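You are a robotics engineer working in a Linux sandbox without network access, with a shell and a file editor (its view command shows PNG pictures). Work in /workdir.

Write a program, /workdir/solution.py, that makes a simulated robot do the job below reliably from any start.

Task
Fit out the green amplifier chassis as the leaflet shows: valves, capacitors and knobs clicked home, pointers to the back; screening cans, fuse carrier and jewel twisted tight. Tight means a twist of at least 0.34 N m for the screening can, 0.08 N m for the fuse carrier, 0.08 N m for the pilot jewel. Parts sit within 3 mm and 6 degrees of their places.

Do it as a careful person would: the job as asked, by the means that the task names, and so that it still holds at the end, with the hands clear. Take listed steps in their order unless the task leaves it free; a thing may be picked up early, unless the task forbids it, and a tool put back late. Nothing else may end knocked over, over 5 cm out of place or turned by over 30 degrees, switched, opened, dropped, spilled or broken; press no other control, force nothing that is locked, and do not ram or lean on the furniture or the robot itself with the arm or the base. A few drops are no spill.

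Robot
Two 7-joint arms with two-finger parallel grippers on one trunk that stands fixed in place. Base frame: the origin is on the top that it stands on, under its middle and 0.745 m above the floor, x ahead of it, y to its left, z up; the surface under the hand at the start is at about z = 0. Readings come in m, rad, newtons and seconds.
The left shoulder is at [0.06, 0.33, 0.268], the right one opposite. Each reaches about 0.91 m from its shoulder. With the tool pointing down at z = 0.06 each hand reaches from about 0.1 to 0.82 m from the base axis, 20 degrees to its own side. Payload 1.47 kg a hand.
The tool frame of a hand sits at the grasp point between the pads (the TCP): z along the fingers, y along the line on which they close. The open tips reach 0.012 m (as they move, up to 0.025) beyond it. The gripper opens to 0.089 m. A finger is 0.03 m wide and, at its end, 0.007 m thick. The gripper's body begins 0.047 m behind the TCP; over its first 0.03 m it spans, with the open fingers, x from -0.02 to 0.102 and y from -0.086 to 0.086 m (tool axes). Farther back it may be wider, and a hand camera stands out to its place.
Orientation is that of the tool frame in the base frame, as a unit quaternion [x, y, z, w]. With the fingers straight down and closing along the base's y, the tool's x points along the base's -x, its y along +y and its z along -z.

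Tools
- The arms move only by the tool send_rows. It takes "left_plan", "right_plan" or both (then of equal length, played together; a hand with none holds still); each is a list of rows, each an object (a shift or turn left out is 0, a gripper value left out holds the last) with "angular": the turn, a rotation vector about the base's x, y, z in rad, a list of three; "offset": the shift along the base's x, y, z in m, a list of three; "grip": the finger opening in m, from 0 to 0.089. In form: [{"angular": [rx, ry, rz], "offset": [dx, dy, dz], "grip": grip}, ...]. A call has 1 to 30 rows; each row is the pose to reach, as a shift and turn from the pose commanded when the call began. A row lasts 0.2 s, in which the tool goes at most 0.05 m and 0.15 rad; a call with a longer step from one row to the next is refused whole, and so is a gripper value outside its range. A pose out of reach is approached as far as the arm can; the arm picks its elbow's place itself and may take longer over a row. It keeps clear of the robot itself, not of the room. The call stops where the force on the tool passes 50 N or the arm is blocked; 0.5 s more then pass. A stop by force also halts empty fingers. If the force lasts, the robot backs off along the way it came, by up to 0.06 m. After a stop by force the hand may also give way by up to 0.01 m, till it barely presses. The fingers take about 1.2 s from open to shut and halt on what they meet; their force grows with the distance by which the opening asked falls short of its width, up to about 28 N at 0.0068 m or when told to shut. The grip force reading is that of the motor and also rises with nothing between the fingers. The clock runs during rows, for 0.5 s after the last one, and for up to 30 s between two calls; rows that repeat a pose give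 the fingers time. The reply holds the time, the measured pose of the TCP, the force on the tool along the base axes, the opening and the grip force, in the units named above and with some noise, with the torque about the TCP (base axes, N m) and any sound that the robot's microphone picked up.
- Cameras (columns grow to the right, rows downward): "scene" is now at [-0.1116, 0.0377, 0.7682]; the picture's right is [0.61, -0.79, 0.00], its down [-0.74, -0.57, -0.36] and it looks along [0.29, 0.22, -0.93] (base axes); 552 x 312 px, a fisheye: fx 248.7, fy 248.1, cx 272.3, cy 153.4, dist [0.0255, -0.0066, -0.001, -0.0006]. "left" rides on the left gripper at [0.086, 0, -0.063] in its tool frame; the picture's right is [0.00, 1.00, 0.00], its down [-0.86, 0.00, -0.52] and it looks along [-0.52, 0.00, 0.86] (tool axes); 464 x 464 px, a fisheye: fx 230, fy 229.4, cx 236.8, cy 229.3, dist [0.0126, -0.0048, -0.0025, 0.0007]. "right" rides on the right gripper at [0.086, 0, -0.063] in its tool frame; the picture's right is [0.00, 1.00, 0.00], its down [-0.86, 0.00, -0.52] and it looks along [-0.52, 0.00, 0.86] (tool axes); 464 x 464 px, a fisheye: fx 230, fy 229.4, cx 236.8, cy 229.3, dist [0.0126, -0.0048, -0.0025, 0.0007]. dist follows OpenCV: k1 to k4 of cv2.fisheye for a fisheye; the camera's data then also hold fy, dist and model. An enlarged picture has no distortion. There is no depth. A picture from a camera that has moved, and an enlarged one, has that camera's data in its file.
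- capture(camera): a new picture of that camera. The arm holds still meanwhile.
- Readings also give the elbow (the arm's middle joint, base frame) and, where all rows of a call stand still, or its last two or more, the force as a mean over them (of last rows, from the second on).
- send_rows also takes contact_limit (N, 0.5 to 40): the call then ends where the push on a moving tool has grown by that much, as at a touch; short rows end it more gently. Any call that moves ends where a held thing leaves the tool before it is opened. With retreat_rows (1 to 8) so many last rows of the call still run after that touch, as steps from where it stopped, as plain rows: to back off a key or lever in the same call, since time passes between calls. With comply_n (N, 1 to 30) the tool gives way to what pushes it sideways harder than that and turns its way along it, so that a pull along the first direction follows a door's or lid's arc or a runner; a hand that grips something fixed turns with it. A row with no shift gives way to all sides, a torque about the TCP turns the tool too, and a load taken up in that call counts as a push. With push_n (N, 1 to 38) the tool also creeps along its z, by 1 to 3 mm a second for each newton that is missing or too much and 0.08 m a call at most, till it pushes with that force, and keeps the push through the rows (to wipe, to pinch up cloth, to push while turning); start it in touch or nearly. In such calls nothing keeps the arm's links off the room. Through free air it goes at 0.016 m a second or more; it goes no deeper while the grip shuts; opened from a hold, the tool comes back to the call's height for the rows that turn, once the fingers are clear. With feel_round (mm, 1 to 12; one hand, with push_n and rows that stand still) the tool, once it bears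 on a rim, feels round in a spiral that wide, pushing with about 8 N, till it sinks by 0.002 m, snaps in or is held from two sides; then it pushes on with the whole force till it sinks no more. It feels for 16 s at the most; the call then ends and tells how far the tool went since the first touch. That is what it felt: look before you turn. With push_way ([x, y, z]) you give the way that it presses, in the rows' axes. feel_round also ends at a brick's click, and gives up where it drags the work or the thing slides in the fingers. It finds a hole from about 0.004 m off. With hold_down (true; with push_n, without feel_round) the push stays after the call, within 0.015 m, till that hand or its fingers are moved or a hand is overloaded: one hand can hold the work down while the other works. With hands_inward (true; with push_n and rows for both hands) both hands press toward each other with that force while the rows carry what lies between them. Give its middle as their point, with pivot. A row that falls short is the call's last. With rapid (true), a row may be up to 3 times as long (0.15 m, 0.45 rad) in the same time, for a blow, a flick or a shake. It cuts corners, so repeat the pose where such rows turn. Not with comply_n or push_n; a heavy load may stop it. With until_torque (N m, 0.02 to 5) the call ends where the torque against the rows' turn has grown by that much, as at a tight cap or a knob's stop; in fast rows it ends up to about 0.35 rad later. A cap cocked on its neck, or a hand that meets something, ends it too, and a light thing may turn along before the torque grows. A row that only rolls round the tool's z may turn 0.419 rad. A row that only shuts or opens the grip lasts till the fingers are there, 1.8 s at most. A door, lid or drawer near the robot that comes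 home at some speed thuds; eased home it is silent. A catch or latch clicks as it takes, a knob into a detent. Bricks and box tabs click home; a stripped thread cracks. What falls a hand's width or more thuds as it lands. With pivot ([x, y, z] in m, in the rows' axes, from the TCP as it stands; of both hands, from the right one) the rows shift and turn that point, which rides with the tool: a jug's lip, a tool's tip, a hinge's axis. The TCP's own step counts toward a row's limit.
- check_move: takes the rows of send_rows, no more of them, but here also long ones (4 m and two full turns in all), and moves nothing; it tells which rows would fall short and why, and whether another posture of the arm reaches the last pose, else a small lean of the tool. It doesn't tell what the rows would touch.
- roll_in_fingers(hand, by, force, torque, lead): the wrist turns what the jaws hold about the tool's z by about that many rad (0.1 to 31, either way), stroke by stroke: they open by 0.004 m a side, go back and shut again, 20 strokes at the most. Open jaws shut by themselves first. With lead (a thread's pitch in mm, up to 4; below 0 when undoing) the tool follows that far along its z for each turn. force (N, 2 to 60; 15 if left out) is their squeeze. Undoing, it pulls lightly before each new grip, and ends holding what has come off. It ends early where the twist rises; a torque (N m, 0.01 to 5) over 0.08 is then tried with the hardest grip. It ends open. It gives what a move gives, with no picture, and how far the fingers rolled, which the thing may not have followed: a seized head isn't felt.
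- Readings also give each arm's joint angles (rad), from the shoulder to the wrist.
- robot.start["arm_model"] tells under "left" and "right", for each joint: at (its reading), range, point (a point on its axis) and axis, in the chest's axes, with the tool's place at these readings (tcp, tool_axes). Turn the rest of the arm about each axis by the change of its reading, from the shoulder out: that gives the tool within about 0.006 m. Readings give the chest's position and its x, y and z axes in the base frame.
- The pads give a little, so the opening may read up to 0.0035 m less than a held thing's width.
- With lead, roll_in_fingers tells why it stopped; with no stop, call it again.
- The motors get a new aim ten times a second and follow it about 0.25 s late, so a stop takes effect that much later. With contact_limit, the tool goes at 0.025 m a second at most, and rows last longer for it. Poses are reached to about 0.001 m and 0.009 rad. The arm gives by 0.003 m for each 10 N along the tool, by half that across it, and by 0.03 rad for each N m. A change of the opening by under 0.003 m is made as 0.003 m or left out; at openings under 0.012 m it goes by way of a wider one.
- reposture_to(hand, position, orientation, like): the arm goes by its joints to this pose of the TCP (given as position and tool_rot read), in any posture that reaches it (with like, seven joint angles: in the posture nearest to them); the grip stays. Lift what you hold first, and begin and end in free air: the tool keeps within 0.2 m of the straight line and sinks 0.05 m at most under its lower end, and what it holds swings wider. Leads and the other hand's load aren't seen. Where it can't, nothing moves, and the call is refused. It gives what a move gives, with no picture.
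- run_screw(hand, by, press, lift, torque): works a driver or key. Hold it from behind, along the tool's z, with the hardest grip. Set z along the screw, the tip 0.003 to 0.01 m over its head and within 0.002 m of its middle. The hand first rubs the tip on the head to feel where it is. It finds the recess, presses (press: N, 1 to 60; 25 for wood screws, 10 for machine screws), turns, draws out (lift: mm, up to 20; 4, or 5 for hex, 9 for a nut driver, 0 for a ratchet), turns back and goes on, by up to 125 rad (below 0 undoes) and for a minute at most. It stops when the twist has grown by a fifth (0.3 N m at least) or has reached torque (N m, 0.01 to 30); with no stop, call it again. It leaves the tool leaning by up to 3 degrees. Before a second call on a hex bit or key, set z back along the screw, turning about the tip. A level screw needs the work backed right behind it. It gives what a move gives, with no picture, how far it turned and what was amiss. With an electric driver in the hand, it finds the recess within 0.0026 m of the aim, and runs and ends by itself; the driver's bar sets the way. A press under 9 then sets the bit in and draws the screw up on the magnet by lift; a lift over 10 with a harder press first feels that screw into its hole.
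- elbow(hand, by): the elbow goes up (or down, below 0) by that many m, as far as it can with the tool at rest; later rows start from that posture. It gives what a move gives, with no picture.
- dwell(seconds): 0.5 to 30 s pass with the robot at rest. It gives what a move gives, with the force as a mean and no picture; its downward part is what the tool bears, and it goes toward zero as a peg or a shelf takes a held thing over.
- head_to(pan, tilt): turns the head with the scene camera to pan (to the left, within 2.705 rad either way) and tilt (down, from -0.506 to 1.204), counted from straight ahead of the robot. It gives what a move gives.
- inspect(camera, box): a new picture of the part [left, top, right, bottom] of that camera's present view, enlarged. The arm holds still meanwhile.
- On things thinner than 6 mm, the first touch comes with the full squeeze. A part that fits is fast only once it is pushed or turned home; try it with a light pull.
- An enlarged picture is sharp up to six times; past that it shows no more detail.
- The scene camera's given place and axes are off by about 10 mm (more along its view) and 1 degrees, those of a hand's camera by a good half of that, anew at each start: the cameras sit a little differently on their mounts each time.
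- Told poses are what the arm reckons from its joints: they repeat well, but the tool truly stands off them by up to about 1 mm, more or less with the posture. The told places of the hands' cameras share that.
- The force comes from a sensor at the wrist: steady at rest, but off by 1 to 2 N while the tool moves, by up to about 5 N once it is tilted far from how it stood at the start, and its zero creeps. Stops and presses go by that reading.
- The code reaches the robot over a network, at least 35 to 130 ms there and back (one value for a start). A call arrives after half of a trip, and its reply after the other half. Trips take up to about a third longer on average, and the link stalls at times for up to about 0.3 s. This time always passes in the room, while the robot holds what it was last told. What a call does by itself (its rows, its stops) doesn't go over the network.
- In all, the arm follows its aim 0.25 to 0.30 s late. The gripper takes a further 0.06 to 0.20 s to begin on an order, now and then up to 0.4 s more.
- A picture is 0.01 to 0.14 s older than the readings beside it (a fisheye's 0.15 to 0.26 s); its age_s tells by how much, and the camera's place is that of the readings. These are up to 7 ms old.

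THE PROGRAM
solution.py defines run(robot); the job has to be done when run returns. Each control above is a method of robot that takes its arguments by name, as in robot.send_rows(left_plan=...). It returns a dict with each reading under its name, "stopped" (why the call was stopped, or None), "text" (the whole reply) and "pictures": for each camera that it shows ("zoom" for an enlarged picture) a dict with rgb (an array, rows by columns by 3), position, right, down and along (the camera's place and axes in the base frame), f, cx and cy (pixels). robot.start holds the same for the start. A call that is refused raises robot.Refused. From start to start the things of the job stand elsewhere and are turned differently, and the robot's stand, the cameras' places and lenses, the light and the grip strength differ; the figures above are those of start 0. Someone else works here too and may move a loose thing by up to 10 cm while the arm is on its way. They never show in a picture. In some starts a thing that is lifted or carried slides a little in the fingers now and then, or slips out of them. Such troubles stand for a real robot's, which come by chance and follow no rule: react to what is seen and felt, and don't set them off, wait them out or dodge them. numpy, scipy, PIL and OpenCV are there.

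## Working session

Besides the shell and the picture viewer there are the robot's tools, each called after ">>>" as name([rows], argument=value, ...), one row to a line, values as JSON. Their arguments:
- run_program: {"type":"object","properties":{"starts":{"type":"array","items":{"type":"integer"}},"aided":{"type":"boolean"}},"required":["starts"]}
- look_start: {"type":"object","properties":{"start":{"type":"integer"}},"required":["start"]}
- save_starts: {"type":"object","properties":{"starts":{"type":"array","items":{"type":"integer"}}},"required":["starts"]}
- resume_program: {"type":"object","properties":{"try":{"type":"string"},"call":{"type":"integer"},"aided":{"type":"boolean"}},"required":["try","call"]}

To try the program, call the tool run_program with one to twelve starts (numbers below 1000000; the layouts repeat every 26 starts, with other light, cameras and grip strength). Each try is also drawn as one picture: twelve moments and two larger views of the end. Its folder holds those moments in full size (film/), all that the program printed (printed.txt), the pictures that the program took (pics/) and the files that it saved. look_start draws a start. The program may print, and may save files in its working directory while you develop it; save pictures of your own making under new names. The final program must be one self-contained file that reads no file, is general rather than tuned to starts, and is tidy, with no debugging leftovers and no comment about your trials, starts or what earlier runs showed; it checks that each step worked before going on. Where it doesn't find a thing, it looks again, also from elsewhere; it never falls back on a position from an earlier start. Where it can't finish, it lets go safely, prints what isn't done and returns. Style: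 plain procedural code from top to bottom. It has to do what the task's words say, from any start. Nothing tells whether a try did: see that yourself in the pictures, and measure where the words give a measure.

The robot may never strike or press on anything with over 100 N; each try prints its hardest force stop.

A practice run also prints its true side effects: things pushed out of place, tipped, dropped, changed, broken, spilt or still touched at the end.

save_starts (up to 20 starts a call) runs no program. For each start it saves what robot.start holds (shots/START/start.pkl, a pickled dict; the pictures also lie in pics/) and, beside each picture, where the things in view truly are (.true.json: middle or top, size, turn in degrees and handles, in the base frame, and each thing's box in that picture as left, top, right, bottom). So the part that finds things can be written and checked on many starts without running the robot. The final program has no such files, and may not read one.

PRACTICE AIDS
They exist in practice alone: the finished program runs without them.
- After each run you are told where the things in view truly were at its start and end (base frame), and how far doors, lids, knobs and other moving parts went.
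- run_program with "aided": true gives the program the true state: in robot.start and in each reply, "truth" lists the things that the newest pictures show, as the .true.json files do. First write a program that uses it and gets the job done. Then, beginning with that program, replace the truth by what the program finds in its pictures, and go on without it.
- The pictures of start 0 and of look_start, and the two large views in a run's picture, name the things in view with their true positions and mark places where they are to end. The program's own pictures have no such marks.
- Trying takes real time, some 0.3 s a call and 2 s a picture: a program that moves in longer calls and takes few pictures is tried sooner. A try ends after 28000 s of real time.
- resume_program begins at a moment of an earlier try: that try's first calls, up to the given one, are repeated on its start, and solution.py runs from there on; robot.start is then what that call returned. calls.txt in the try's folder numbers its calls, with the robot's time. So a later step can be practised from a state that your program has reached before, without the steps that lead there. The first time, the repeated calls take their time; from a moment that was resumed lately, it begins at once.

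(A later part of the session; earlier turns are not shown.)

```bash
cd /workdir; cat dev/src/a_base.py dev/src/b_arm.py dev/src/c_world.py dev/src/d_motion.py
```

```text
"""Fit out the green amplifier chassis.

The program finds the chassis, calibrates the hand cameras on its sockets and surveys the bench.
Then it takes the parts in the leaflet's order: it looks at each from close by, stands it up if it
lies, brings it over its place and pushes or twists it home. All lengths are in metres unless a
table says mm. The bench frame has its origin on the table under the middle of the chassis, x along
the row of sockets towards the small ones and y to the back.
"""
import cv2
import numpy as np
from scipy.optimize import least_squares
from scipy.sparse.csgraph import dijkstra
from scipy.spatial.transform import Rotation

MM = 0.001
UP = np.array([0.0, 0.0, 1.0])
HANDS = ('left', 'right')
NOW = {}        # the robot and its latest readings
BENCH = {}      # the bench frame and the fixed solids round it
PARTS = []      # the parts as last seen, loose or fitted
HELD = {}       # hand -> the part in it, with its pose in the tool frame
MOUNTS = {}     # hand -> where its camera sits, and the correction to that
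BARRED = []     # tool poses that the arm failed to reach or to work from
TRAIL = []      # the postures that the arms have swung through
RANDOM = np.random.default_rng(1)


# ---------------------------------------------------------------- geometry

def vec(*values):
    return np.array(values, float)


def unit(v):
    return v / np.maximum(np.linalg.norm(v, axis=-1, keepdims=True), 1e-12)


def turn(vector):
    return Rotation.from_rotvec(vector).as_matrix()


def turn_between(start, end):
    return Rotation.from_matrix(end @ start.T).as_rotvec()


def about_z(angle):
    c, s, o = np.cos(angle), np.sin(angle), np.zeros(np.shape(angle))
    return np.stack([c, -s, o, s, c, o, o, o, o + 1], -1).reshape(np.shape(angle) + (3, 3))


def about_y(angle):
    c, s, o = np.cos(angle), np.sin(angle), np.zeros(np.shape(angle))
    return np.stack([c, o, s, o, o + 1, o, -s, o, c], -1).reshape(np.shape(angle) + (3, 3))


def frame(z, x=(1.0, 0.02, 0.01)):
    """Axes with this z, and with their x as near to the given one as can be."""
    z = unit(np.asarray(z, float))
    x = unit(x - z * np.dot(z, x))
    return np.stack([x, np.cross(z, x), z], -1)


def on_bench(x, y, z):
    """The base-frame point for bench coordinates in mm."""
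    return BENCH['origin'] + BENCH['axes'] @ vec(x, y, z) * MM


def in_bench(points):
    return (points - BENCH['origin']) @ BENCH['axes'] / MM


# ---------------------------------------------------------------- the arms

UPPER_ARM, FOREARM, WRIST = vec(0.0525, 0, 0.293), vec(-0.0775, 0, 0.3425), vec(-0.076, 0, 0.2468)
SHOULDER = {'left': vec(0.06, 0.33, 0.268), 'right': vec(0.06, -0.33, 0.268)}
JOINT_SIGN = {'left': vec(-1, 1, -1, 1, -1, 1, -1), 'right': np.ones(7)}
JOINT_LOW = vec(-2.9, -1.9, -2.9, 0.05, -2.9, -1.5, -2.9)
JOINT_HIGH = vec(2.9, 1.9, 2.9, 3.05, 2.9, 2.4, 2.9)
JOINT_WEIGHT = vec(1, 1, 1, 1, 0.8, 0.8, 0.6)


def forward(hand, joints):
    """Tool position and axes, elbow, wrist and the forearm's direction for one or many postures."""
    q = np.moveaxis(joints * JOINT_SIGN[hand], -1, 0)
    upper = about_z(q[0]) @ about_y(q[1]) @ about_z(q[2])
    fore = upper @ about_y(q[3])
    last = fore @ about_z(q[4]) @ about_y(q[5])
    elbow = SHOULDER[hand] + upper @ UPPER_ARM
    wrist = elbow + fore @ FOREARM
    return wrist + last @ WRIST, last @ about_z(q[6] + np.pi), elbow, wrist, fore[..., 2]


def within_limits(joints):
    return ((joints > JOINT_LOW) & (joints < JOINT_HIGH)).all(-1)


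def postures(hand, position, axes, count=90):
    """The postures that reach a tool pose, sampled over the last joint."""
    q7 = np.tile(np.linspace(-2.85, 2.85, count), 2)
    last = axes @ about_z(-q7 - np.pi)
    span = position - last @ WRIST - SHOULDER[hand]
    a, b = np.linalg.norm(UPPER_ARM), np.linalg.norm(FOREARM)
    bend = ((span ** 2).sum(1) - a * a - b * b) / (2 * a * b)
    q4 = np.arccos(bend.clip(-1, 1)) + np.arctan2(*UPPER_ARM[::2]) - np.arctan2(*FOREARM[::2])
    local = about_y(-q4) @ UPPER_ARM + FOREARM
    u, v = (span * last[:, :, 0]).sum(1), (span * last[:, :, 2]).sum(1)
    share = local[:, 2] / np.hypot(u, v)
    good = (np.abs(bend) < 0.985) & (np.abs(share) < 1)
    angle = np.arctan2(u, v) + np.repeat([1, -1], count) * np.arccos(share.clip(-1, 1))
    z = np.sin(angle)[:, None] * last[:, :, 0] + np.cos(angle)[:, None] * last[:, :, 2]
    x = (span - local[:, 2:] * z) / local[:, :1]
    fore = np.stack([x, np.cross(z, x), z], -1)
    y = np.einsum('nji,nj->ni', fore, last[:, :, 1])
    q5, q6 = np.arctan2(-y[:, 0], y[:, 1]), (2 - angle) % (2 * np.pi) - 2
    upper = fore @ about_y(-q4)
    found = []
    for s in (1, -1):
        q1 = np.arctan2(s * upper[:, 1, 2], s * upper[:, 0, 2])
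        q3 = np.arctan2(s * upper[:, 2, 1], -s * upper[:, 2, 0])
        q = np.c_[q1, s * np.arccos(upper[:, 2, 2].clip(-1, 1)), q3, q4, q5, q6, q7] * JOINT_SIGN[hand]
        found.append(q[good & within_limits(q)])
    return np.vstack(found)


def awkwardness(hand, joints):
    """Low for a posture with the elbow up and the joints well inside their ranges."""
    room = np.minimum(joints - JOINT_LOW, JOINT_HIGH - joints)
    return (4 * (0.57 - forward(hand, joints)[2][..., 2]) + 0.15 * joints[..., 2] ** 2
            + 0.12 * joints[..., 4] ** 2 + 0.05 * joints[..., 0] ** 2 + 2 * (0.2 - room).clip(0).sum(-1))


def follow(hand, joints, position, axes):
    """The posture in which the arm arrives when rows lead it to a pose nearby, or None."""
    for _ in range(25):
        p, r = forward(hand, joints + np.vstack([np.zeros(7), 1e-5 * np.eye(7)]))[:2]
        error = np.r_[position - p[0], 0.3 * turn_between(r[0], axes)]
        if np.linalg.norm(error) < 3e-4:
            return joints if within_limits(joints) else None
        spin = (r[1:] @ r[0].T)[:, [2, 0, 1], [1, 2, 0]]
        slope = np.c_[p[1:] - p[0], 0.3 * spin].T / 1e-5
        step = slope.T @ np.linalg.solve(slope @ slope.T + 1e-4 * np.eye(6), error)
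        joints = joints + step * min(1.0, 0.25 / np.abs(step).max())
    return None


def fingertip(gap):
    """How far the fingertips reach beyond the TCP at this opening."""
    return np.sqrt(0.055 ** 2 - (gap / 2 - 0.0089) ** 2) - 0.030


def hand_balls(gap):
    """The gripper as balls (x, y, z, radius) in the tool frame."""
    tip, half = fingertip(gap) / MM, gap / 2 / MM
    balls = [(0, 0, -130, 39), (0, 0, -165, 42), (-44, 0, -100, 24), (88, 0, -83, 27), (55, 0, -112, 14)]
    for s in (1, -1):
        balls += [(x, s * (half + y), tip, 0) for x in (-15, -5, 5, 15) for y in (0, 6)]
        balls += [(x, s * (half + 3.5), tip - z, 3.5) for x in (-11.5, 11.5) for z in (7, 16, 26, 38)]
        balls += [(x, s * (half + 5.5), tip - z, 5.5) for x in (-4, 4) for z in (14, 25)]
        balls += [(0, s * (half + 10), -20, 11), (0, s * (half + 20), -38, 14), (0, s * (half + 30), -57, 16),
                  (0, s * 32, -70, 24), (0, s * 11, -70, 24), (0, s * 24, -100, 31), (0, s * 40, -165, 18)]
    return np.array(balls) * MM


def arm_balls(hand, joints):
    """The arm from the flange back to the elbow, as centres (..., n, 3) and radii."""
    position, axes, elbow, wrist, along = forward(hand, joints)
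    centres = [position - back * axes[..., 2] for back in (0.205, 0.25)]
    centres += [wrist - back * along for back in (0, 0.07, 0.14, 0.21, 0.28)]
    centres += [elbow, elbow + 0.25 * (SHOULDER[hand] - elbow)]
    return np.stack(centres, -2), vec(50, 55, 70, 62, 56, 58, 66, 82, 68) * MM


# ---------------------------------------------------------------- the room

BOARD_TOP = 12
BOXES = {                                   # bench mm: x, y and z from and to
    'board': (-401, 400, -160, 120, 0, BOARD_TOP),
    'label': (-381, -271, -158, -137, 0, BOARD_TOP + 0.1),
    'chassis': (-160, 160, -85, 85, 0, 62),
    'transformer': (-151, -80, 28, 83, 0, 124),
    'choke': (76, 138, 32, 79, 0, 112),
    'rack': (-322, -200, -105, 92, 0, 27),
    'block': (324, 365, -95, -53, 0, 32),
    'cloth': (-700, -446, -380, -64, 0, 60),
    'back wall': (-900, 1300, 378, 600, 0, 1500),
    'side wall': (-900, -715, -600, 600, 0, 1500),
    'cabinet': (790, 1300, -100, 600, 0, 300),
}
PLACES = {                                  # bench mm: x, y, and the radius and top of the fitting there
    'knob': [(x, -62, 5, 77) for x in (128, 80, 32, -16)],
    'jewel': [(-73, -62, 10, 82)],
    'fuse': [(-129, -62, 9.5, 82)],
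    'capacitor': [(-36, 52, 21.5, 80), (19, 52, 21.5, 80)],
    'small valve': [(x, -8, 11.5, 77) for x in (39, 85, 131)],
    'can': [(x, -8, 11.5, 77) for x in (39, 85, 131)],
    'footed valve': [(x, -8, 16.5, 77) for x in (-16, -71, -126)],
}
BROWN_SOCKET = PLACES['footed valve'][2]


def box(x0, x1, y0, y1, z0, z1):
    middle = on_bench((x0 + x1) / 2, (y0 + y1) / 2, (z0 + z1) / 2)
    return middle, BENCH['axes'], vec(x1 - x0, y1 - y0, z1 - z0) * MM / 2


def rod(start, end, radius):
    return (start + end) / 2, frame(end - start), vec(radius, np.linalg.norm(end - start) / 2)


def leaflet(x, y, yaw, doubt):
    """The leaning leaflet, shifted and turned from its usual stand, and widened by the doubt in that."""
    axes = about_z(BENCH['yaw'] + yaw) @ turn([-0.51, 0, 0])
    return on_bench(x, 183 + y, 0) + axes @ vec(0, 0, 150) * MM, axes, vec(210 + doubt, 2, 165) * MM


def set_bench(origin, yaw):
    """Lay the fixed solids out round the chassis. A solid is its middle, its axes and its half sizes."""
    BENCH.update(origin=origin, yaw=yaw, axes=about_z(yaw))
    solids = {name: box(*limits) for name, limits in BOXES.items()}
    for x, y, radius, top in {place for places in PLACES.values() for place in places}:
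        solids[x, y] = rod(on_bench(x, y, 60), on_bench(x, y, top), radius * MM)
    solids['leaflet'] = leaflet(0, -30, 0, 100)
    solids['poster'] = box(-260, 260, 325, 400, 0, 370)
    solids['pole foot'] = rod(vec(0, 0, 0), vec(0, 0, 0.04), 0.053)
    solids['pole neck'] = rod(vec(0, 0, 0), vec(0, 0, 0.12), 0.042)
    solids['bracket'] = (vec(-0.022, 0.003, 0.115), np.eye(3), vec(0.116, 0.037, 0.022))
    solids['pole'] = rod(vec(0.01, 0.005, 0.1), vec(-0.03, 0.005, 0.7), 0.035)
    solids['head'] = rod(vec(-0.06, 0, 0.66), vec(-0.06, 0, 0.9), 0.12)
    for hand, top in SHOULDER.items():
        solids[hand, 'foot'] = rod(top * (1, 1, 0), top * (1, 1, 0.06), 0.064)
        solids[hand, 'column'] = rod(top * (1, 1, 0), top, 0.056)
        solids[hand, 'shoulder'] = rod(top - 0.075 * UP, top + 0.07 * UP, 0.103)
    BENCH['solids'] = solids


def distance(points, solid):
    middle, axes, half = solid
    x, y, z = np.abs(axes.T @ (points - middle).T)
    x, y = (x - half[0], y - half[1]) if len(half) == 3 else (np.hypot(x, y) - half[0], -1.0)
    z = z - half[-1]
    outside = np.sqrt(np.maximum(x, 0) ** 2 + np.maximum(y, 0) ** 2 + np.maximum(z, 0) ** 2)
    return outside + np.minimum(np.maximum(np.maximum(x, y), z), 0)


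def clearance(centres, radii, solids, far=0.04):
    """The room between sets of balls (..., n, 3) and the table or the solids, up to far."""
    flat = centres.reshape(-1, 3)
    radius = np.broadcast_to(radii, centres.shape[:-1]).ravel()
    room = np.minimum(flat[:, 2] - radius, far)
    low, high = (np.ascontiguousarray(flat.T) + side * (radius + far) for side in (-1, 1))
    middles, axes, halves = (np.array(values) for values in zip(*[(m, a, (h[0], h[-2], h[-1])) for m, a, h in solids]))
    extents = (np.abs(axes) * halves[:, None]).sum(-1)
    starts, ends = middles - extents, middles + extents
    for k in np.flatnonzero(((low.min(1) < ends) & (high.max(1) > starts)).all(1)):
        near = np.flatnonzero(((low < ends[k, :, None]) & (high > starts[k, :, None])).all(0))
        if len(near):
            room[near] = np.minimum(room[near], distance(flat[near], solids[k]) - radius[near])
    return room.reshape(centres.shape[:-1]).min(-1)


def room_for(positions, axes, balls, solids):
    """The clearance of balls in the tool frame, for tool poses."""
    return clearance(positions[..., None, :] + balls[:, :3] @ np.swapaxes(axes, -1, -2), balls[:, 3], solids, 0.015)


def obstacles(hand, but=()):
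    """All that this hand must keep clear of, the other arm included."""
    other = HANDS[hand == 'left']
    position, axes, elbow, wrist, _ = forward(other, joints_of(other))
    solids = [solid for name, solid in BENCH['solids'].items() if not any(name is b or name == b for b in but)]
    solids += [rod(position + 0.03 * axes[:, 2], position - 0.3 * axes[:, 2], 0.11),
               rod(wrist, elbow, 0.11), rod(elbow, SHOULDER[other], 0.085)]
    return solids + [solid for part in PARTS if not any(part is b for b in but) for solid in part_solids(part)]


def arm_room(hand, joints, balls, solids):
    """The clearance of the arm and of the balls at its tool, for postures (n, 7)."""
    position, axes, elbow = forward(hand, joints)[:3]
    at_tool = position[:, None] + balls[:, :3] @ axes.transpose(0, 2, 1)
    on_arm, radii = arm_balls(hand, joints)
    outer = np.concatenate([at_tool, on_arm[:, :3]], 1) - SHOULDER[hand]
    upper = (elbow - SHOULDER[hand])[:, None]
    share = ((outer * upper).sum(-1) / (upper ** 2).sum(-1)).clip(0, 1)
    own = np.linalg.norm(outer - share[..., None] * upper, axis=-1) - np.r_[balls[:, 3], radii[:3]] - 0.065
    room = clearance(np.concatenate([at_tool, on_arm], 1), np.r_[balls[:, 3], radii], solids)
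    return np.minimum(room, own.min(-1))


# ---------------------------------------------------------------- motion

PARKED = {'left': vec(-1.5, -0.2, 0, 1.9, 0, 1.4, 1.5), 'right': vec(0.2, -0.95, 0, 1.95, 0, 2.14, -1.9)}


def call(name, **arguments):
    reply = getattr(NOW['robot'], name)(**arguments)
    NOW.update(reply)
    return reply


def joints_of(hand):
    return np.array(NOW[hand + '_joint angles'], float)


def pose_of(hand):
    return np.array(NOW[hand + '_position'], float), Rotation.from_quat(NOW[hand + '_tool_rot']).as_matrix()


def gap_of(hand):
    return NOW[hand + '_finger_gap']


def send(hand, rows, **options):
    return call('send_rows', **{hand + '_plan': rows}, **options)


def set_grip(hand, gap):
    return send(hand, [{'grip': float(gap)}])


def slide(hand, position, axes=None, step=0.035, **options):
    """Move the tool along a straight line. True if it got there."""
    while True:
        here, now = pose_of(hand)
        shift, spin = position - here, np.zeros(3) if axes is None else turn_between(now, axes)
        count = max(1, int(np.ceil(max(np.linalg.norm(shift) / step, np.linalg.norm(spin) / 0.13))))
        rows = [{'offset': (shift * k / count).tolist(), 'angular': (spin * k / count).tolist()}
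                for k in range(1, min(count, 30) + 1)]
        stopped = send(hand, rows, **options)['stopped']
        if stopped or count <= 30 or np.linalg.norm(pose_of(hand)[0] - here) < 0.01:
            return apart(pose_of(hand), (position, now if axes is None else axes)) < 0.003


def apart(one, other):
    """How far two tool poses are from each other, a radian counting as 5 cm."""
    return np.linalg.norm(one[0] - other[0]) + 0.05 * np.linalg.norm(turn_between(one[1], other[1]))


def tool_balls(hand):
    """The gripper as it is now, with the part that it holds."""
    balls = hand_balls(gap_of(hand))
    return np.vstack([balls, part_balls(HELD[hand])]) if hand in HELD else balls


def swing_is_clear(hand, start, end, balls, solids, margins):
    """Whether the straight way in joint space is clear, and stays near the tool's straight line."""
    share = np.linspace(0, 1, int(np.abs(end - start).max() / 0.035) + 3)[:, None]
    joints = start + share * (end - start)
    way = forward(hand, joints)[0]
    if np.linalg.norm(way - way[0] - share * (way[-1] - way[0]), axis=1).max() > 0.15:
        return False
    if way[:, 2].min() < min(way[0, 2], way[-1, 2]) - 0.035:
        return False
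    gone = [np.linalg.norm(way - way[k], axis=1) + 0.1 * np.abs(joints - joints[k]).max(1) for k in (0, -1)]
    needed = np.minimum(0.02, np.minimum(margins[0] + 0.1 * gone[0], margins[1] + 0.1 * gone[1]) - 0.003)
    return bool((arm_room(hand, joints, balls, solids) > needed).all())


def handy_postures(hand, start, goal):
    """Postures that are likely to help on the way: the last ones used, ones lifted off both ends, and
    upright ones in between."""
    found = TRAIL[-6:]
    for joints in (start, goal):
        position, axes = forward(hand, joints)[:2]
        inward = unit(SHOULDER[hand] - position) * (1, 1, 0)
        for shift in (0.07 * UP, 0.16 * UP, 0.1 * UP + 0.08 * inward, 0.1 * UP - 0.1 * inward, -0.1 * axes[:, 2]):
            found.append(follow(hand, joints, position + shift, axes))
    for share in (0, 0.25, 0.5, 0.75, 1):
        q = start + share * (goal - start)
        found += [vec(q[0] + q[2], lean, 0, bend, 0, np.pi - lean - bend, q[6])
                  for lean, bend in ((-0.1, 2.0), (-0.4, 2.1), (0.2, 1.6))]
        found += list(q + (0, -0.2, 0, -0.2, 0, 0, 0) + 0.4 * RANDOM.standard_normal((6, 7)))
    return [q for q in found if q is not None and within_limits(q)]


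def explore(hand, start, goal, balls, solids):
    """Postures that link two ends by short, clear swings, found by growing a random tree from each."""
    trees = [[(q, arm_room(hand, q[None], balls, solids)[0], [q])] for q in (start, goal)]

    def grow(tree, target):
        near, margin, way = min(tree, key=lambda node: (((node[0] - target) * JOINT_WEIGHT) ** 2).sum())
        while np.abs(target - near).max() > 1e-6:
            q = near + (target - near) * min(1, 0.3 / np.abs(target - near).max())
            room = arm_room(hand, q[None], balls, solids)[0]
            x, y, z = in_bench(forward(hand, q)[0])
            if (room < min(0.012, margin) or y < -350 or abs(x) > 600 or z > 600
                    or not swing_is_clear(hand, near, q, balls, solids, (margin, room))):
                return near, way, False
            near, margin, way = q, room, way + [q]
            tree.append((near, margin, way))
        return near, way, True

    for k in range(600):
        one, other = trees[k % 2], trees[1 - k % 2]
        target = one[RANDOM.integers(len(one))][0] + 0.5 * RANDOM.standard_normal(7)
        tip, way, _ = grow(one, target.clip(JOINT_LOW + 0.02, JOINT_HIGH - 0.02))
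        _, rest, met = grow(other, tip)
        if met:
            return way[1:] + rest[1:-1]
    return []


def shortest_way(hand, nodes, balls, solids, least):
    """The shortest chain of clear swings from the first posture to the second, by way of those of the
    others that have the least room; or None."""
    nodes = np.array(nodes)
    room = arm_room(hand, nodes, balls, solids)
    keep = np.r_[True, True, room[2:] > least]
    nodes, room = nodes[keep], room[keep]
    change = np.abs(nodes[:, None] - nodes) * JOINT_WEIGHT
    cost, checked = change.max(-1) + 0.15 * change.sum(-1) + 0.6, set()
    for _ in range(250 if least > 0 else 2000):
        total, before = dijkstra(cost, indices=1, return_predecessors=True)
        if not np.isfinite(total[0]):
            break
        way = [0]
        while way[-1] != 1:
            way.append(before[way[-1]])
        for a, b in zip(way, way[1:]):
            if (a, b) not in checked and not swing_is_clear(hand, nodes[a], nodes[b], balls, solids, room[[a, b]]):
                cost[a, b] = cost[b, a] = 0
                break
            checked.add((a, b))
        else:
            return list(nodes[way[1:]])
    return None


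def find_way(hand, start, goal, balls, solids):
    """Postures to pass through on the way to the goal, the goal being the last; None if there is no way."""
    return (shortest_way(hand, [start, goal] + handy_postures(hand, start, goal), balls, solids, 0.012)
            or shortest_way(hand, [start, goal] + explore(hand, start, goal, balls, solids), balls, solids, -1))


def swing(hand, joints, pose=None, halvings=4):
    """Move by the joints. A swing that the robot refuses is made in halves, and a short one by rows."""
    position, axes = pose or forward(hand, joints)[:2]
    TRAIL.append(joints)
    try:
        return not call('reposture_to', hand=hand, position=position.tolist(), like=joints.tolist(),
                        orientation=Rotation.from_matrix(axes).as_quat().tolist())['stopped']
    except NOW['robot'].Refused:
        start = joints_of(hand)
    if halvings and np.abs(joints - start).max() > 0.2:
        return swing(hand, (start + joints) / 2, None, halvings - 1) and swing(hand, joints, pose, halvings - 1)
    return apart(pose_of(hand), (position, axes)) < 0.1 and slide(hand, position, axes, step=0.02, contact_limit=10)


def withdraw(hand):
    """If the tool stands close to something, slide it straight out to where it has more room."""
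    (position, axes), balls, solids = pose_of(hand), tool_balls(hand), obstacles(hand)
    least, options = room_for(position, axes, balls, solids), []
    for direction in (UP, unit(UP - axes[:, 2]), -axes[:, 2]) if least < 0.01 else ():
        for length in (0.015, 0.03, 0.045, 0.065):
            way = position + np.linspace(0, length, 8)[:, None] * direction
            joints = follow(hand, joints_of(hand), way[-1], axes)
            if joints is not None and room_for(way, axes, balls, solids).min() > least - 0.0015:
                options.append((min(0.013, arm_room(hand, joints[None], balls, solids)[0]) - 0.02 * length, way[-1]))
    room, goal = max(options, key=lambda option: option[0], default=(-1, None))
    if room > least:
        slide(hand, goal, axes, step=0.015)


def travel(hand, goal, pose=None):
    """Take the arm through free air to a posture, and to the exact tool pose if one is given."""
    gap = gap_of(hand)
    for effort in range(3):
        withdraw(hand)
        way = find_way(hand, joints_of(hand), goal, tool_balls(hand), obstacles(hand))
        if way is not None and all(swing(hand, q) for q in way[:-1]) and swing(hand, goal, pose):
            return True
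        dbg('  travel failed', effort, 'no way' if way is None else len(way), joints_of(hand).round(2), goal.round(2))
        if gap_of(hand) < gap - 0.005:
            break
    return False


def take_turn(hand):
    """Park the other arm, so that this one has the bench to itself."""
    other = HANDS[hand == 'left']
    if np.linalg.norm(pose_of(other)[0] - forward(other, PARKED[other])[0]) > 0.02:
        travel(other, PARKED[other])


def best_posture(hand, position, axes, balls, solids, margin, near=None):
    """The easiest clear posture for a tool pose, with its cost; (None, inf) if there is none."""
    options = postures(hand, position, axes)
    if len(options):
        cost = awkwardness(hand, options)
        if near is not None:
            cost = cost + 0.3 * (np.abs(options - near) * JOINT_WEIGHT).max(1)
        order = np.argsort(cost)
        order = np.r_[order[:4], order[4:40:3]]
        room = arm_room(hand, options[order], balls, solids)
        cost = np.where(room > margin, cost[order] - 15 * room + 60 * (0.028 - room).clip(0), np.inf)
        if cost.min() < 5:
            return options[order[cost.argmin()]], cost.min()
    return None, np.inf
```

```bash
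cd /workdir; cat dev/src/e_camera.py dev/src/f_bench.py dev/src/g_parts.py
```

```text
# ---------------------------------------------------------------- cameras

def told_view(picture):
    view = dict(picture, eye=np.array(picture['position'], float))
    view['axes'] = np.stack([picture['right'], picture['down'], picture['along']], -1).astype(float)
    return view


def corrected(view, correction):
    return dict(view, eye=view['eye'] + view['axes'] @ correction[:3], axes=view['axes'] @ turn(correction[3:6]))


def note_mounts(pictures):
    for hand in HANDS:
        view, (position, axes) = told_view(pictures[hand]), pose_of(hand)
        MOUNTS[hand] = dict(view, eye=axes.T @ (view['eye'] - position), axes=axes.T @ view['axes'])


def view_from(hand, position, axes):
    """The hand camera's view with the tool at this pose, without a picture."""
    mount = MOUNTS[hand]
    return dict(mount, eye=position + axes @ mount['eye'], axes=axes @ mount['axes'])


def project(view, points):
    local = (points - view['eye']) @ view['axes']
    if view.get('model') != 'fisheye':
        return local[..., :2] / local[..., 2:].clip(1e-3) * view['f'] + (view['cx'], view['cy'])
    angle = np.arctan2(np.linalg.norm(local[..., :2], axis=-1, keepdims=True), local[..., 2:])
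    radius = angle * np.polyval([*view['dist'][::-1], 1], angle ** 2)
    return unit(local[..., :2]) * radius * (view['f'], view['fy']) + (view['cx'], view['cy'])


def sample(image, pixels):
    """The image's values at pixel positions (rows, columns, 2); 0 outside it."""
    pixels = pixels.astype(np.float32)
    return cv2.remap(image, pixels[..., 0], pixels[..., 1], cv2.INTER_LINEAR)


def grid(middle, axes, half, step):
    """Points (rows, columns, 3) on the plane through the middle along the first two axes."""
    count = np.round(np.broadcast_to(half, 2) / step).astype(int)
    x, y = np.meshgrid(np.arange(-count[0], count[0] + 1) * step, np.arange(-count[1], count[1] + 1) * step)
    return middle + x[..., None] * axes[:, 0] + y[..., None] * axes[:, 1]


def photograph(hand, box=None):
    """A picture of the hand's camera, placed by the tool's pose and the calibrated mount."""
    reply = call('inspect', camera=hand, box=box) if box else call('capture', camera=hand)
    view = view_from(hand, *pose_of(hand))
    return dict(reply['pictures']['zoom' if box else hand], eye=view['eye'], axes=view['axes'],
                gripper=gripper_solids(hand))


def zoom(hand, point, half):
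    """An enlarged picture of what lies within about half of the point, or None if that is out of view."""
    view = view_from(hand, *pose_of(hand))
    u, v = project(view, point)
    size = np.clip(view['f'] * half / np.linalg.norm(point - view['eye']), 20, 150)
    height, width = view['rgb'].shape[:2]
    if not (10 < u < width - 10 and 10 < v < height - 10):
        return None
    u, v = np.clip(u, size, width - size), np.clip(v, size, height - size)
    return photograph(hand, [int(u - size), int(v - size), int(u + size), int(v + size)])


def go_and_settle(hand, joints, pose=None):
    if not travel(hand, joints, pose):
        return False
    call('dwell', seconds=0.5)
    return True


def in_sight(eyes, point, solids):
    """Whether no solid stands between each eye and the point."""
    share = np.linspace(0, 1, 40)[:, None]
    first = point + 0.025 * unit(eyes - point)
    return clearance(first[:, None] + share * (eyes - first)[:, None], 0.004 + 0.008 * (1 - share[:, 0]), solids) > 0


def viewpoints(hand, point, reach, side, but, used):
    """Postures, best first, that put the camera about this far from the point, near to this side of it
    and away from the eyes that were used before."""
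    sides = [UP] + [vec(np.sin(off) * np.cos(a), np.sin(off) * np.sin(a), np.cos(off))
                    for off in np.radians([16, 32, 46, 58]) for a in np.arange(16) * np.pi / 8]
    eyes = np.array([point + reach * more * s for s in sides for more in (1, 1.3, 1.7)
                     if all(s @ unit(eye - point) < 0.93 for eye in used)])
    eyes = eyes[in_sight(eyes, point, obstacles(hand, but))]
    mount, now, options = MOUNTS[hand], pose_of(hand)[1], []
    for eye in eyes:
        cost = 3 * np.arccos(min(1, unit(eye - point) @ side)) + 1.5 * np.log(np.linalg.norm(eye - point) / reach)
        for axes in frame(point - eye) @ about_z(np.arange(12) * np.pi / 6) @ about_y(0.12):
            position = eye - axes @ mount['eye']
            if np.linalg.norm(position - 0.25 * axes[:, 2] - SHOULDER[hand]) < 0.7:
                options.append((cost + 0.3 * np.linalg.norm(turn_between(now, axes)), position, axes))
    options.sort(key=lambda option: option[0])
    balls, solids, found = tool_balls(hand), obstacles(hand), []
    for cost, position, axes in options:
        if len(found) >= 12 or (len(found) >= 5 and cost > min(f[0] for f in found)):
            break
        if clearance(position + balls[:, :3] @ axes.T, balls[:, 3], solids) > 0.025:
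            joints, ease = best_posture(hand, position, axes, balls, solids, 0.015, joints_of(hand))
            if joints is not None:
                found.append((cost + ease, joints))
    return [joints for _, joints in sorted(found, key=lambda f: f[0])]


def look_at(hand, point, reach, side=UP, but=(), used=()):
    return any(go_and_settle(hand, joints) for joints in viewpoints(hand, point, reach, side, but, used)[:5])
# ---------------------------------------------------------------- the chassis and the calibration

SOCKETS = PLACES['footed valve'] + PLACES['small valve']


def match_chassis(view, middle, half, step, yaws):
    """Origin and yaw of the chassis, roughly, from its green top and its light sockets; or None."""
    points = grid(vec(*middle[:2], 0.066), np.eye(3), half, step)
    red, green, blue = np.log(sample(view['rgb'], project(view, points)) + np.float32(8)).transpose(2, 0, 1)
    greenness = green - (red + blue) / 2
    image = np.dstack([((greenness - np.median(greenness)) / 0.14).clip(-0.2, 1), green])
    best = (0.55, None)
    for yaw in yaws:
        x, y, _ = (grid(np.zeros(3), np.eye(3), 0.212, step) @ about_z(yaw) / MM).transpose(2, 0, 1)
        top, rim = (np.abs(x) < 160) & (np.abs(y) < 85), (np.abs(x) < 182) & (np.abs(y) < 107)
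        light, dark = [np.any([np.hypot(x - s[0], y - s[1]) < 14 for s in group], 0)
                       for group in (SOCKETS[3:], SOCKETS[:3])]
        painted = top & ~light & ~dark & ~((np.abs(x) > 78) & (y > 28))
        pattern = np.dstack([painted / painted.sum() - (rim & ~top) / (rim & ~top).sum(),
                             0.2 * (light / light.sum() - dark / dark.sum())])
        _, score, _, (u, v) = cv2.minMaxLoc(cv2.matchTemplate(image, pattern.astype(np.float32), cv2.TM_CCORR))
        if score > best[0]:
            best = (score, (points[v + len(x) // 2, u + len(x) // 2] * (1, 1, 0), yaw))
    return best[1]


def find_chassis():
    for pan, tilt in ((0.5, 1.0), (0.0, 0.9), (1.0, 0.9), (-0.5, 0.9), (0.5, 0.7)):
        call('head_to', pan=pan, tilt=tilt)
        view = told_view(call('capture', camera='scene')['pictures']['scene'])
        found = match_chassis(view, vec(0.45, 0.1), (0.55, 0.7), 0.004, np.radians(np.arange(-180, 180, 3)))
        if found:
            set_bench(*found)
            return True
    return False


def find_socket(view, place, reach):
    """Where the ring of contacts of this socket shows in the plane of its top, or None."""
    step, octal = 0.0002, place[2] > 14
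    if octal:
        dots = [(8.7 * np.cos(a), 8.7 * np.sin(a), 1.6) for a in np.arange(8) * np.pi / 4]
    else:
        dots = [(6.1 * np.cos(a), 6.1 * np.sin(a), 1.05) for a in np.arange(9) * np.pi / 5] + [(0, 0, 2.8)]
    half = 0.0124 if octal else 0.009
    flat = grid(np.zeros(3), np.eye(3), half, step) / MM
    pattern = sum(((r - np.hypot(flat[..., 0] - x, flat[..., 1] - y)) / 0.4 + 0.5).clip(0, 1) for x, y, r in dots)
    middle = on_bench(place[0], place[1], place[3])
    patch = sample(view['rgb'][..., 1], project(view, grid(middle, BENCH['axes'], half + reach, step)))
    match = cv2.matchTemplate(patch.astype(np.float32), (pattern if octal else -pattern).astype(np.float32),
                              cv2.TM_CCOEFF_NORMED)
    _, best, _, (u, v) = cv2.minMaxLoc(match)
    if best < 0.6 or min(u, v) == 0 or max(u, v) == len(match) - 1:
        return None
    return middle + BENCH['axes'] @ vec(u - len(match) // 2, v - len(match) // 2, 0) * step


def adjust(hand, sightings, slack):
    """Fit the camera's mount and the chassis to the sightings. Returns the changes and the scatter."""
    def misses(x):
        shift, turned, errors = BENCH['origin'] + x[6:9], about_z(BENCH['yaw'] + x[9]), []
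        for view, direction, place in sightings:
            view = corrected(view, x)
            local = (shift + turned @ vec(place[0], place[1], place[3]) * MM - view['eye']) @ view['axes']
            errors.append(np.cross(local, direction) / 0.0003)
        return np.r_[np.ravel(errors), x / np.r_[np.repeat([0.006, 0.012], 3), slack]]
    fit = least_squares(misses, np.zeros(10), loss='soft_l1', x_scale=0.01)
    return fit.x, 0.0003 * np.median(np.abs(fit.fun[:-10]))


def calibrate(hand):
    """Look at the sockets from several sides to correct the camera's mount; the first hand also
    settles the bench frame."""
    first, sightings, views = not BENCH.get('exact'), [], 0
    for yaw, lean, height, x, y in ((1.6, 0.1, 0.3, 0, -10), (1.6, 0, 0.15, 85, -40), (0.1, 0, 0.16, 100, -20),
                                    (-1.5, 0, 0.16, -40, 10), (-1.5, 0, 0.26, 60, 0), (-3.0, 0, 0.16, 40, -20),
                                    (0.1, 0, 0.16, -30, -20), (-3.0, 0.5, 0.22, -100, -20), (-1.5, 0, 0.16, 100, 10),
                                    (0.8, 0.5, 0.2, 130, 70), (-0.8, 0.5, 0.2, 150, -70), (0, 0.6, 0.2, 220, 0),
                                    (2.4, 0, 0.16, 70, -30), (-2.3, 0, 0.16, 70, 10)):
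        axes = about_z(BENCH['yaw'] + yaw) @ about_y(np.pi - lean)
        position = on_bench(x, y, 76) + height * UP - axes @ MOUNTS[hand]['eye']
        joints, _ = best_posture(hand, position, axes, tool_balls(hand), obstacles(hand), 0.015, joints_of(hand))
        if joints is None or not go_and_settle(hand, joints):
            continue
        if first and not sightings:
            yaws = BENCH['yaw'] + np.radians(np.arange(-6, 7))
            set_bench(*match_chassis(photograph(hand), BENCH['origin'], 0.27, 0.002, yaws)
                      or (BENCH['origin'], BENCH['yaw']))
        for group in (SOCKETS[:3], SOCKETS[3:]):
            view = zoom(hand, on_bench(np.mean([place[0] for place in group]), -8, 77), 0.075)
            for place in group if view else ():
                seen = find_socket(view, place, 0.02)
                if seen is not None:
                    sightings.append((view, unit((seen - view['eye']) @ view['axes']), place))
        views += 1
        if views >= (7 if first else 4) and len(sightings) >= 3.5 * views:
            break
    if len(sightings) < 8:
        return False
    change, scatter = adjust(hand, sightings, (0.05, 0.05, 0.0003, 0.1) if first else (2e-4, 2e-4, 2e-4, 5e-4))
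    if scatter > 0.0007:
        return False
    MOUNTS[hand] = dict(corrected(MOUNTS[hand], change), exact=True)
    if first:
        set_bench(BENCH['origin'] + change[6:9], BENCH['yaw'] + change[9])
        BENCH['exact'] = True
    return True


def find_leaflet(views):
    """Place the leaflet by the step in brightness along its foot and its sides. False if it does not show."""
    def contrast(stands, edge, inward):
        solids = [leaflet(*stand, 0) for stand in stands]
        middles, axes, steps = np.array([s[0] for s in solids]), np.array([s[1] for s in solids]), []
        for view in views:
            inner, outer = (sample(blur(view['rgb'][..., 0], 0.7), project(
                view, middles[:, None] + (edge + side * inward) @ axes.transpose(0, 2, 1) * MM)) for side in (4, -4))
            steps.append(np.log((inner + 8) / (outer + 8)).clip(-0.1, 0.4) * (outer > 35) * (inner > 35))
        scores = np.max(steps, 0).mean(1) + np.mean(steps, (0, 2))
        return stands[scores.argmax()], scores.max()

    foot = np.array([(x, 0, -150) for x in range(-120, 121, 6)])
    sides = np.array([(x, 0, z) for x in (-210, 210) for z in range(-145, 0, 6)])
    (_, y, yaw), found = contrast([(0, y, yaw) for y in range(-40, 41) for yaw in np.arange(-20, 21) * 0.008], foot, UP)
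    stand, seen = contrast([(x, y + x * np.tan(yaw), yaw) for x in range(-130, 131)], sides, -sides * (1 / 210, 0, 0))
    if min(found, seen) > 0.25:
        middle, axes, half = BENCH['solids']['leaflet'] = leaflet(*stand, 3)
        level = frame(UP, axes[:, 0])
        BENCH['solids']['leaflet foot'] = (middle * (1, 1, 0) + 0.015 * level[:, 1], level, vec(half[0], 0.088, 0.003))
    return min(found, seen) > 0.25


# ---------------------------------------------------------------- the parts

def turned(*profile):
    """The corners of a body of revolution, from (radius, height) pairs in mm."""
    ring = about_z(np.arange(24) * np.pi / 12)[:, :, 0]
    return np.vstack([radius * ring + height * UP for radius, height in profile]) * MM


def prism(low, high, *half_outline):
    return np.array([(x, side * y, z) for x, y in half_outline for side in (1, -1) for z in (low, high)]) * MM


# A part's own frame has its origin in the middle of its underside, z up, and x along a knob's pointer.
# Its shape is a stack of convex pieces, each of one material.
SHAPES = {
    'knob': [('cream', turned((11.4, 0), (11.4, 5.5))),
             ('cream', prism(5.5, 21, (-12, 6.4), (5.3, 6.4), (16.7, 0.8))),
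             ('line', prism(21, 21.1, (0, 0.8), (15.5, 0.8)))],
    'jewel': [('mirror', turned((11.3, 0), (11.3, 14))), ('metal', turned((11.3, 14), (11.3, 14.1))),
              ('red', turned((9.2, 14.1), (8, 18), (5, 21.3), (1, 22.7)))],
    'fuse': [('metal', turned((3, 0), (3, 10.7))), ('black', turned((3.7, 10.7), (3.7, 18))),
             ('black', turned((11.5, 18), (11.5, 30.3), (10, 31.3)))],
    'capacitor': [('blue', turned((16, 0), (17.3, 1.4), (17.3, 68.6), (16, 70))),
                  ('disc', turned((13.5, 70), (13.5, 70.1)))],
    'small valve': [('pins', turned((6.5, 0), (6.5, 6))),
                    ('glass', turned((9, 6), (10.4, 8), (10.4, 47), (9, 51.5), (6, 54.6), (2, 56)))],
    'can': [('mirror', turned((14.6, 0), (14.6, 0.1))), ('metal', turned((14.6, 0.1), (14.6, 69.4))),
            ('mirror', turned((14.6, 69.4), (14.6, 69.5)))],
    'footed valve': [('pins', turned((3.8, 0), (9.8, 2), (9.8, 12.5))), ('foot', turned((16.2, 12.5), (16.2, 40))),
                     ('glass', turned((15.1, 40), (15.1, 77), (13.5, 82.5), (9.5, 87.3), (3, 90)))],
}
HULLS = {                                   # mm: radius and heights of the cylinders that hold a part
    'knob': [(11.5, 0, 5.5), (6, 5.5, 21)], 'jewel': [(11.4, 0, 15), (8, 15, 23)], 'fuse': [(3.7, 0, 18), (11.7, 18, 31.3)],
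    'capacitor': [(17.5, 0, 70)], 'small valve': [(6.5, 0, 6), (10.5, 6, 56)], 'can': [(14.8, 0, 69.5)],
    'footed valve': [(10, 0, 12.5), (16.2, 12.5, 90)],
}
RACK_HOLES = {'small valve': [(-223.5, y, 21) for y in (-75, -5, 65)],      # bench mm of the underside
              'footed valve': [(-291.5, y, 15) for y in (-75, -5, 65)]}


def height_of(kind):
    return HULLS[kind][-1][2] * MM


def middle_of(part):
    return part['at'] + part['axes'][:, 2] * height_of(part['kind']) / 2


def placed(kind, middle, axes):
    return {'kind': kind, 'at': middle - axes[:, 2] * height_of(kind) / 2, 'axes': axes}


def corners_of(part):
    return part['at'] + np.vstack([corners for _, corners in SHAPES[part['kind']]]) @ part['axes'].T


def part_solids(part):
    at, axes = part['at'], part['axes']
    solids = [(at + axes[:, 2] * (low + high) / 2 * MM, axes, vec(radius, (high - low) / 2) * MM)
              for radius, low, high in HULLS[part['kind']]]
    if part['kind'] == 'knob':
        solids.append((at + axes @ vec(2.4, 0, 13.3) * MM, axes, vec(14.4, 6.4, 7.7) * MM))
    return solids


def part_balls(part):
    """The part as a set of small balls on its outside."""
    balls = []
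    for radius, low, high in HULLS[part['kind']]:
        heights = np.linspace(low + 2, high - 2, int((high - low) / 14) + 2)
        balls += [turned(*[(radius - 2, z) for z in heights])[::3]]
    if part['kind'] == 'knob':
        balls += [prism(8, 19, (-10, 4.4), (14.7, 0))]
    centres = part['at'] + np.vstack(balls) @ part['axes'].T
    return np.c_[centres, np.full(len(centres), 0.002)]


def floor_under(point):
    """The height of the table, the board, the rack or the chassis under this point."""
    x, y, _ = in_bench(point)
    tops = [z1 for x0, x1, y0, y1, _, z1 in (BOXES[name] for name in ('board', 'rack', 'chassis'))
            if x0 < x < x1 and y0 < y < y1]
    return max(tops, default=0) * MM


def rest_turns(kind, count):
    """The ways in which a loose part can lie or stand, in so many headings."""
    yaws = about_z(np.arange(count) * 2 * np.pi / count)
    if kind == 'knob':
        return [yaw @ turn([lean, 0, 0]) for lean in (0, 1.8, -1.8, np.pi) for yaw in yaws[::2]]
    leans = {'fuse': (np.pi / 2, 1.15), 'jewel': (np.pi / 2, 2.29)}.get(kind, (np.pi / 2,))
    lying = [yaw @ about_y(lean) for lean in leans for yaw in yaws]
    return lying + ([] if 'valve' in kind else [np.eye(3), about_y(np.pi)])
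```

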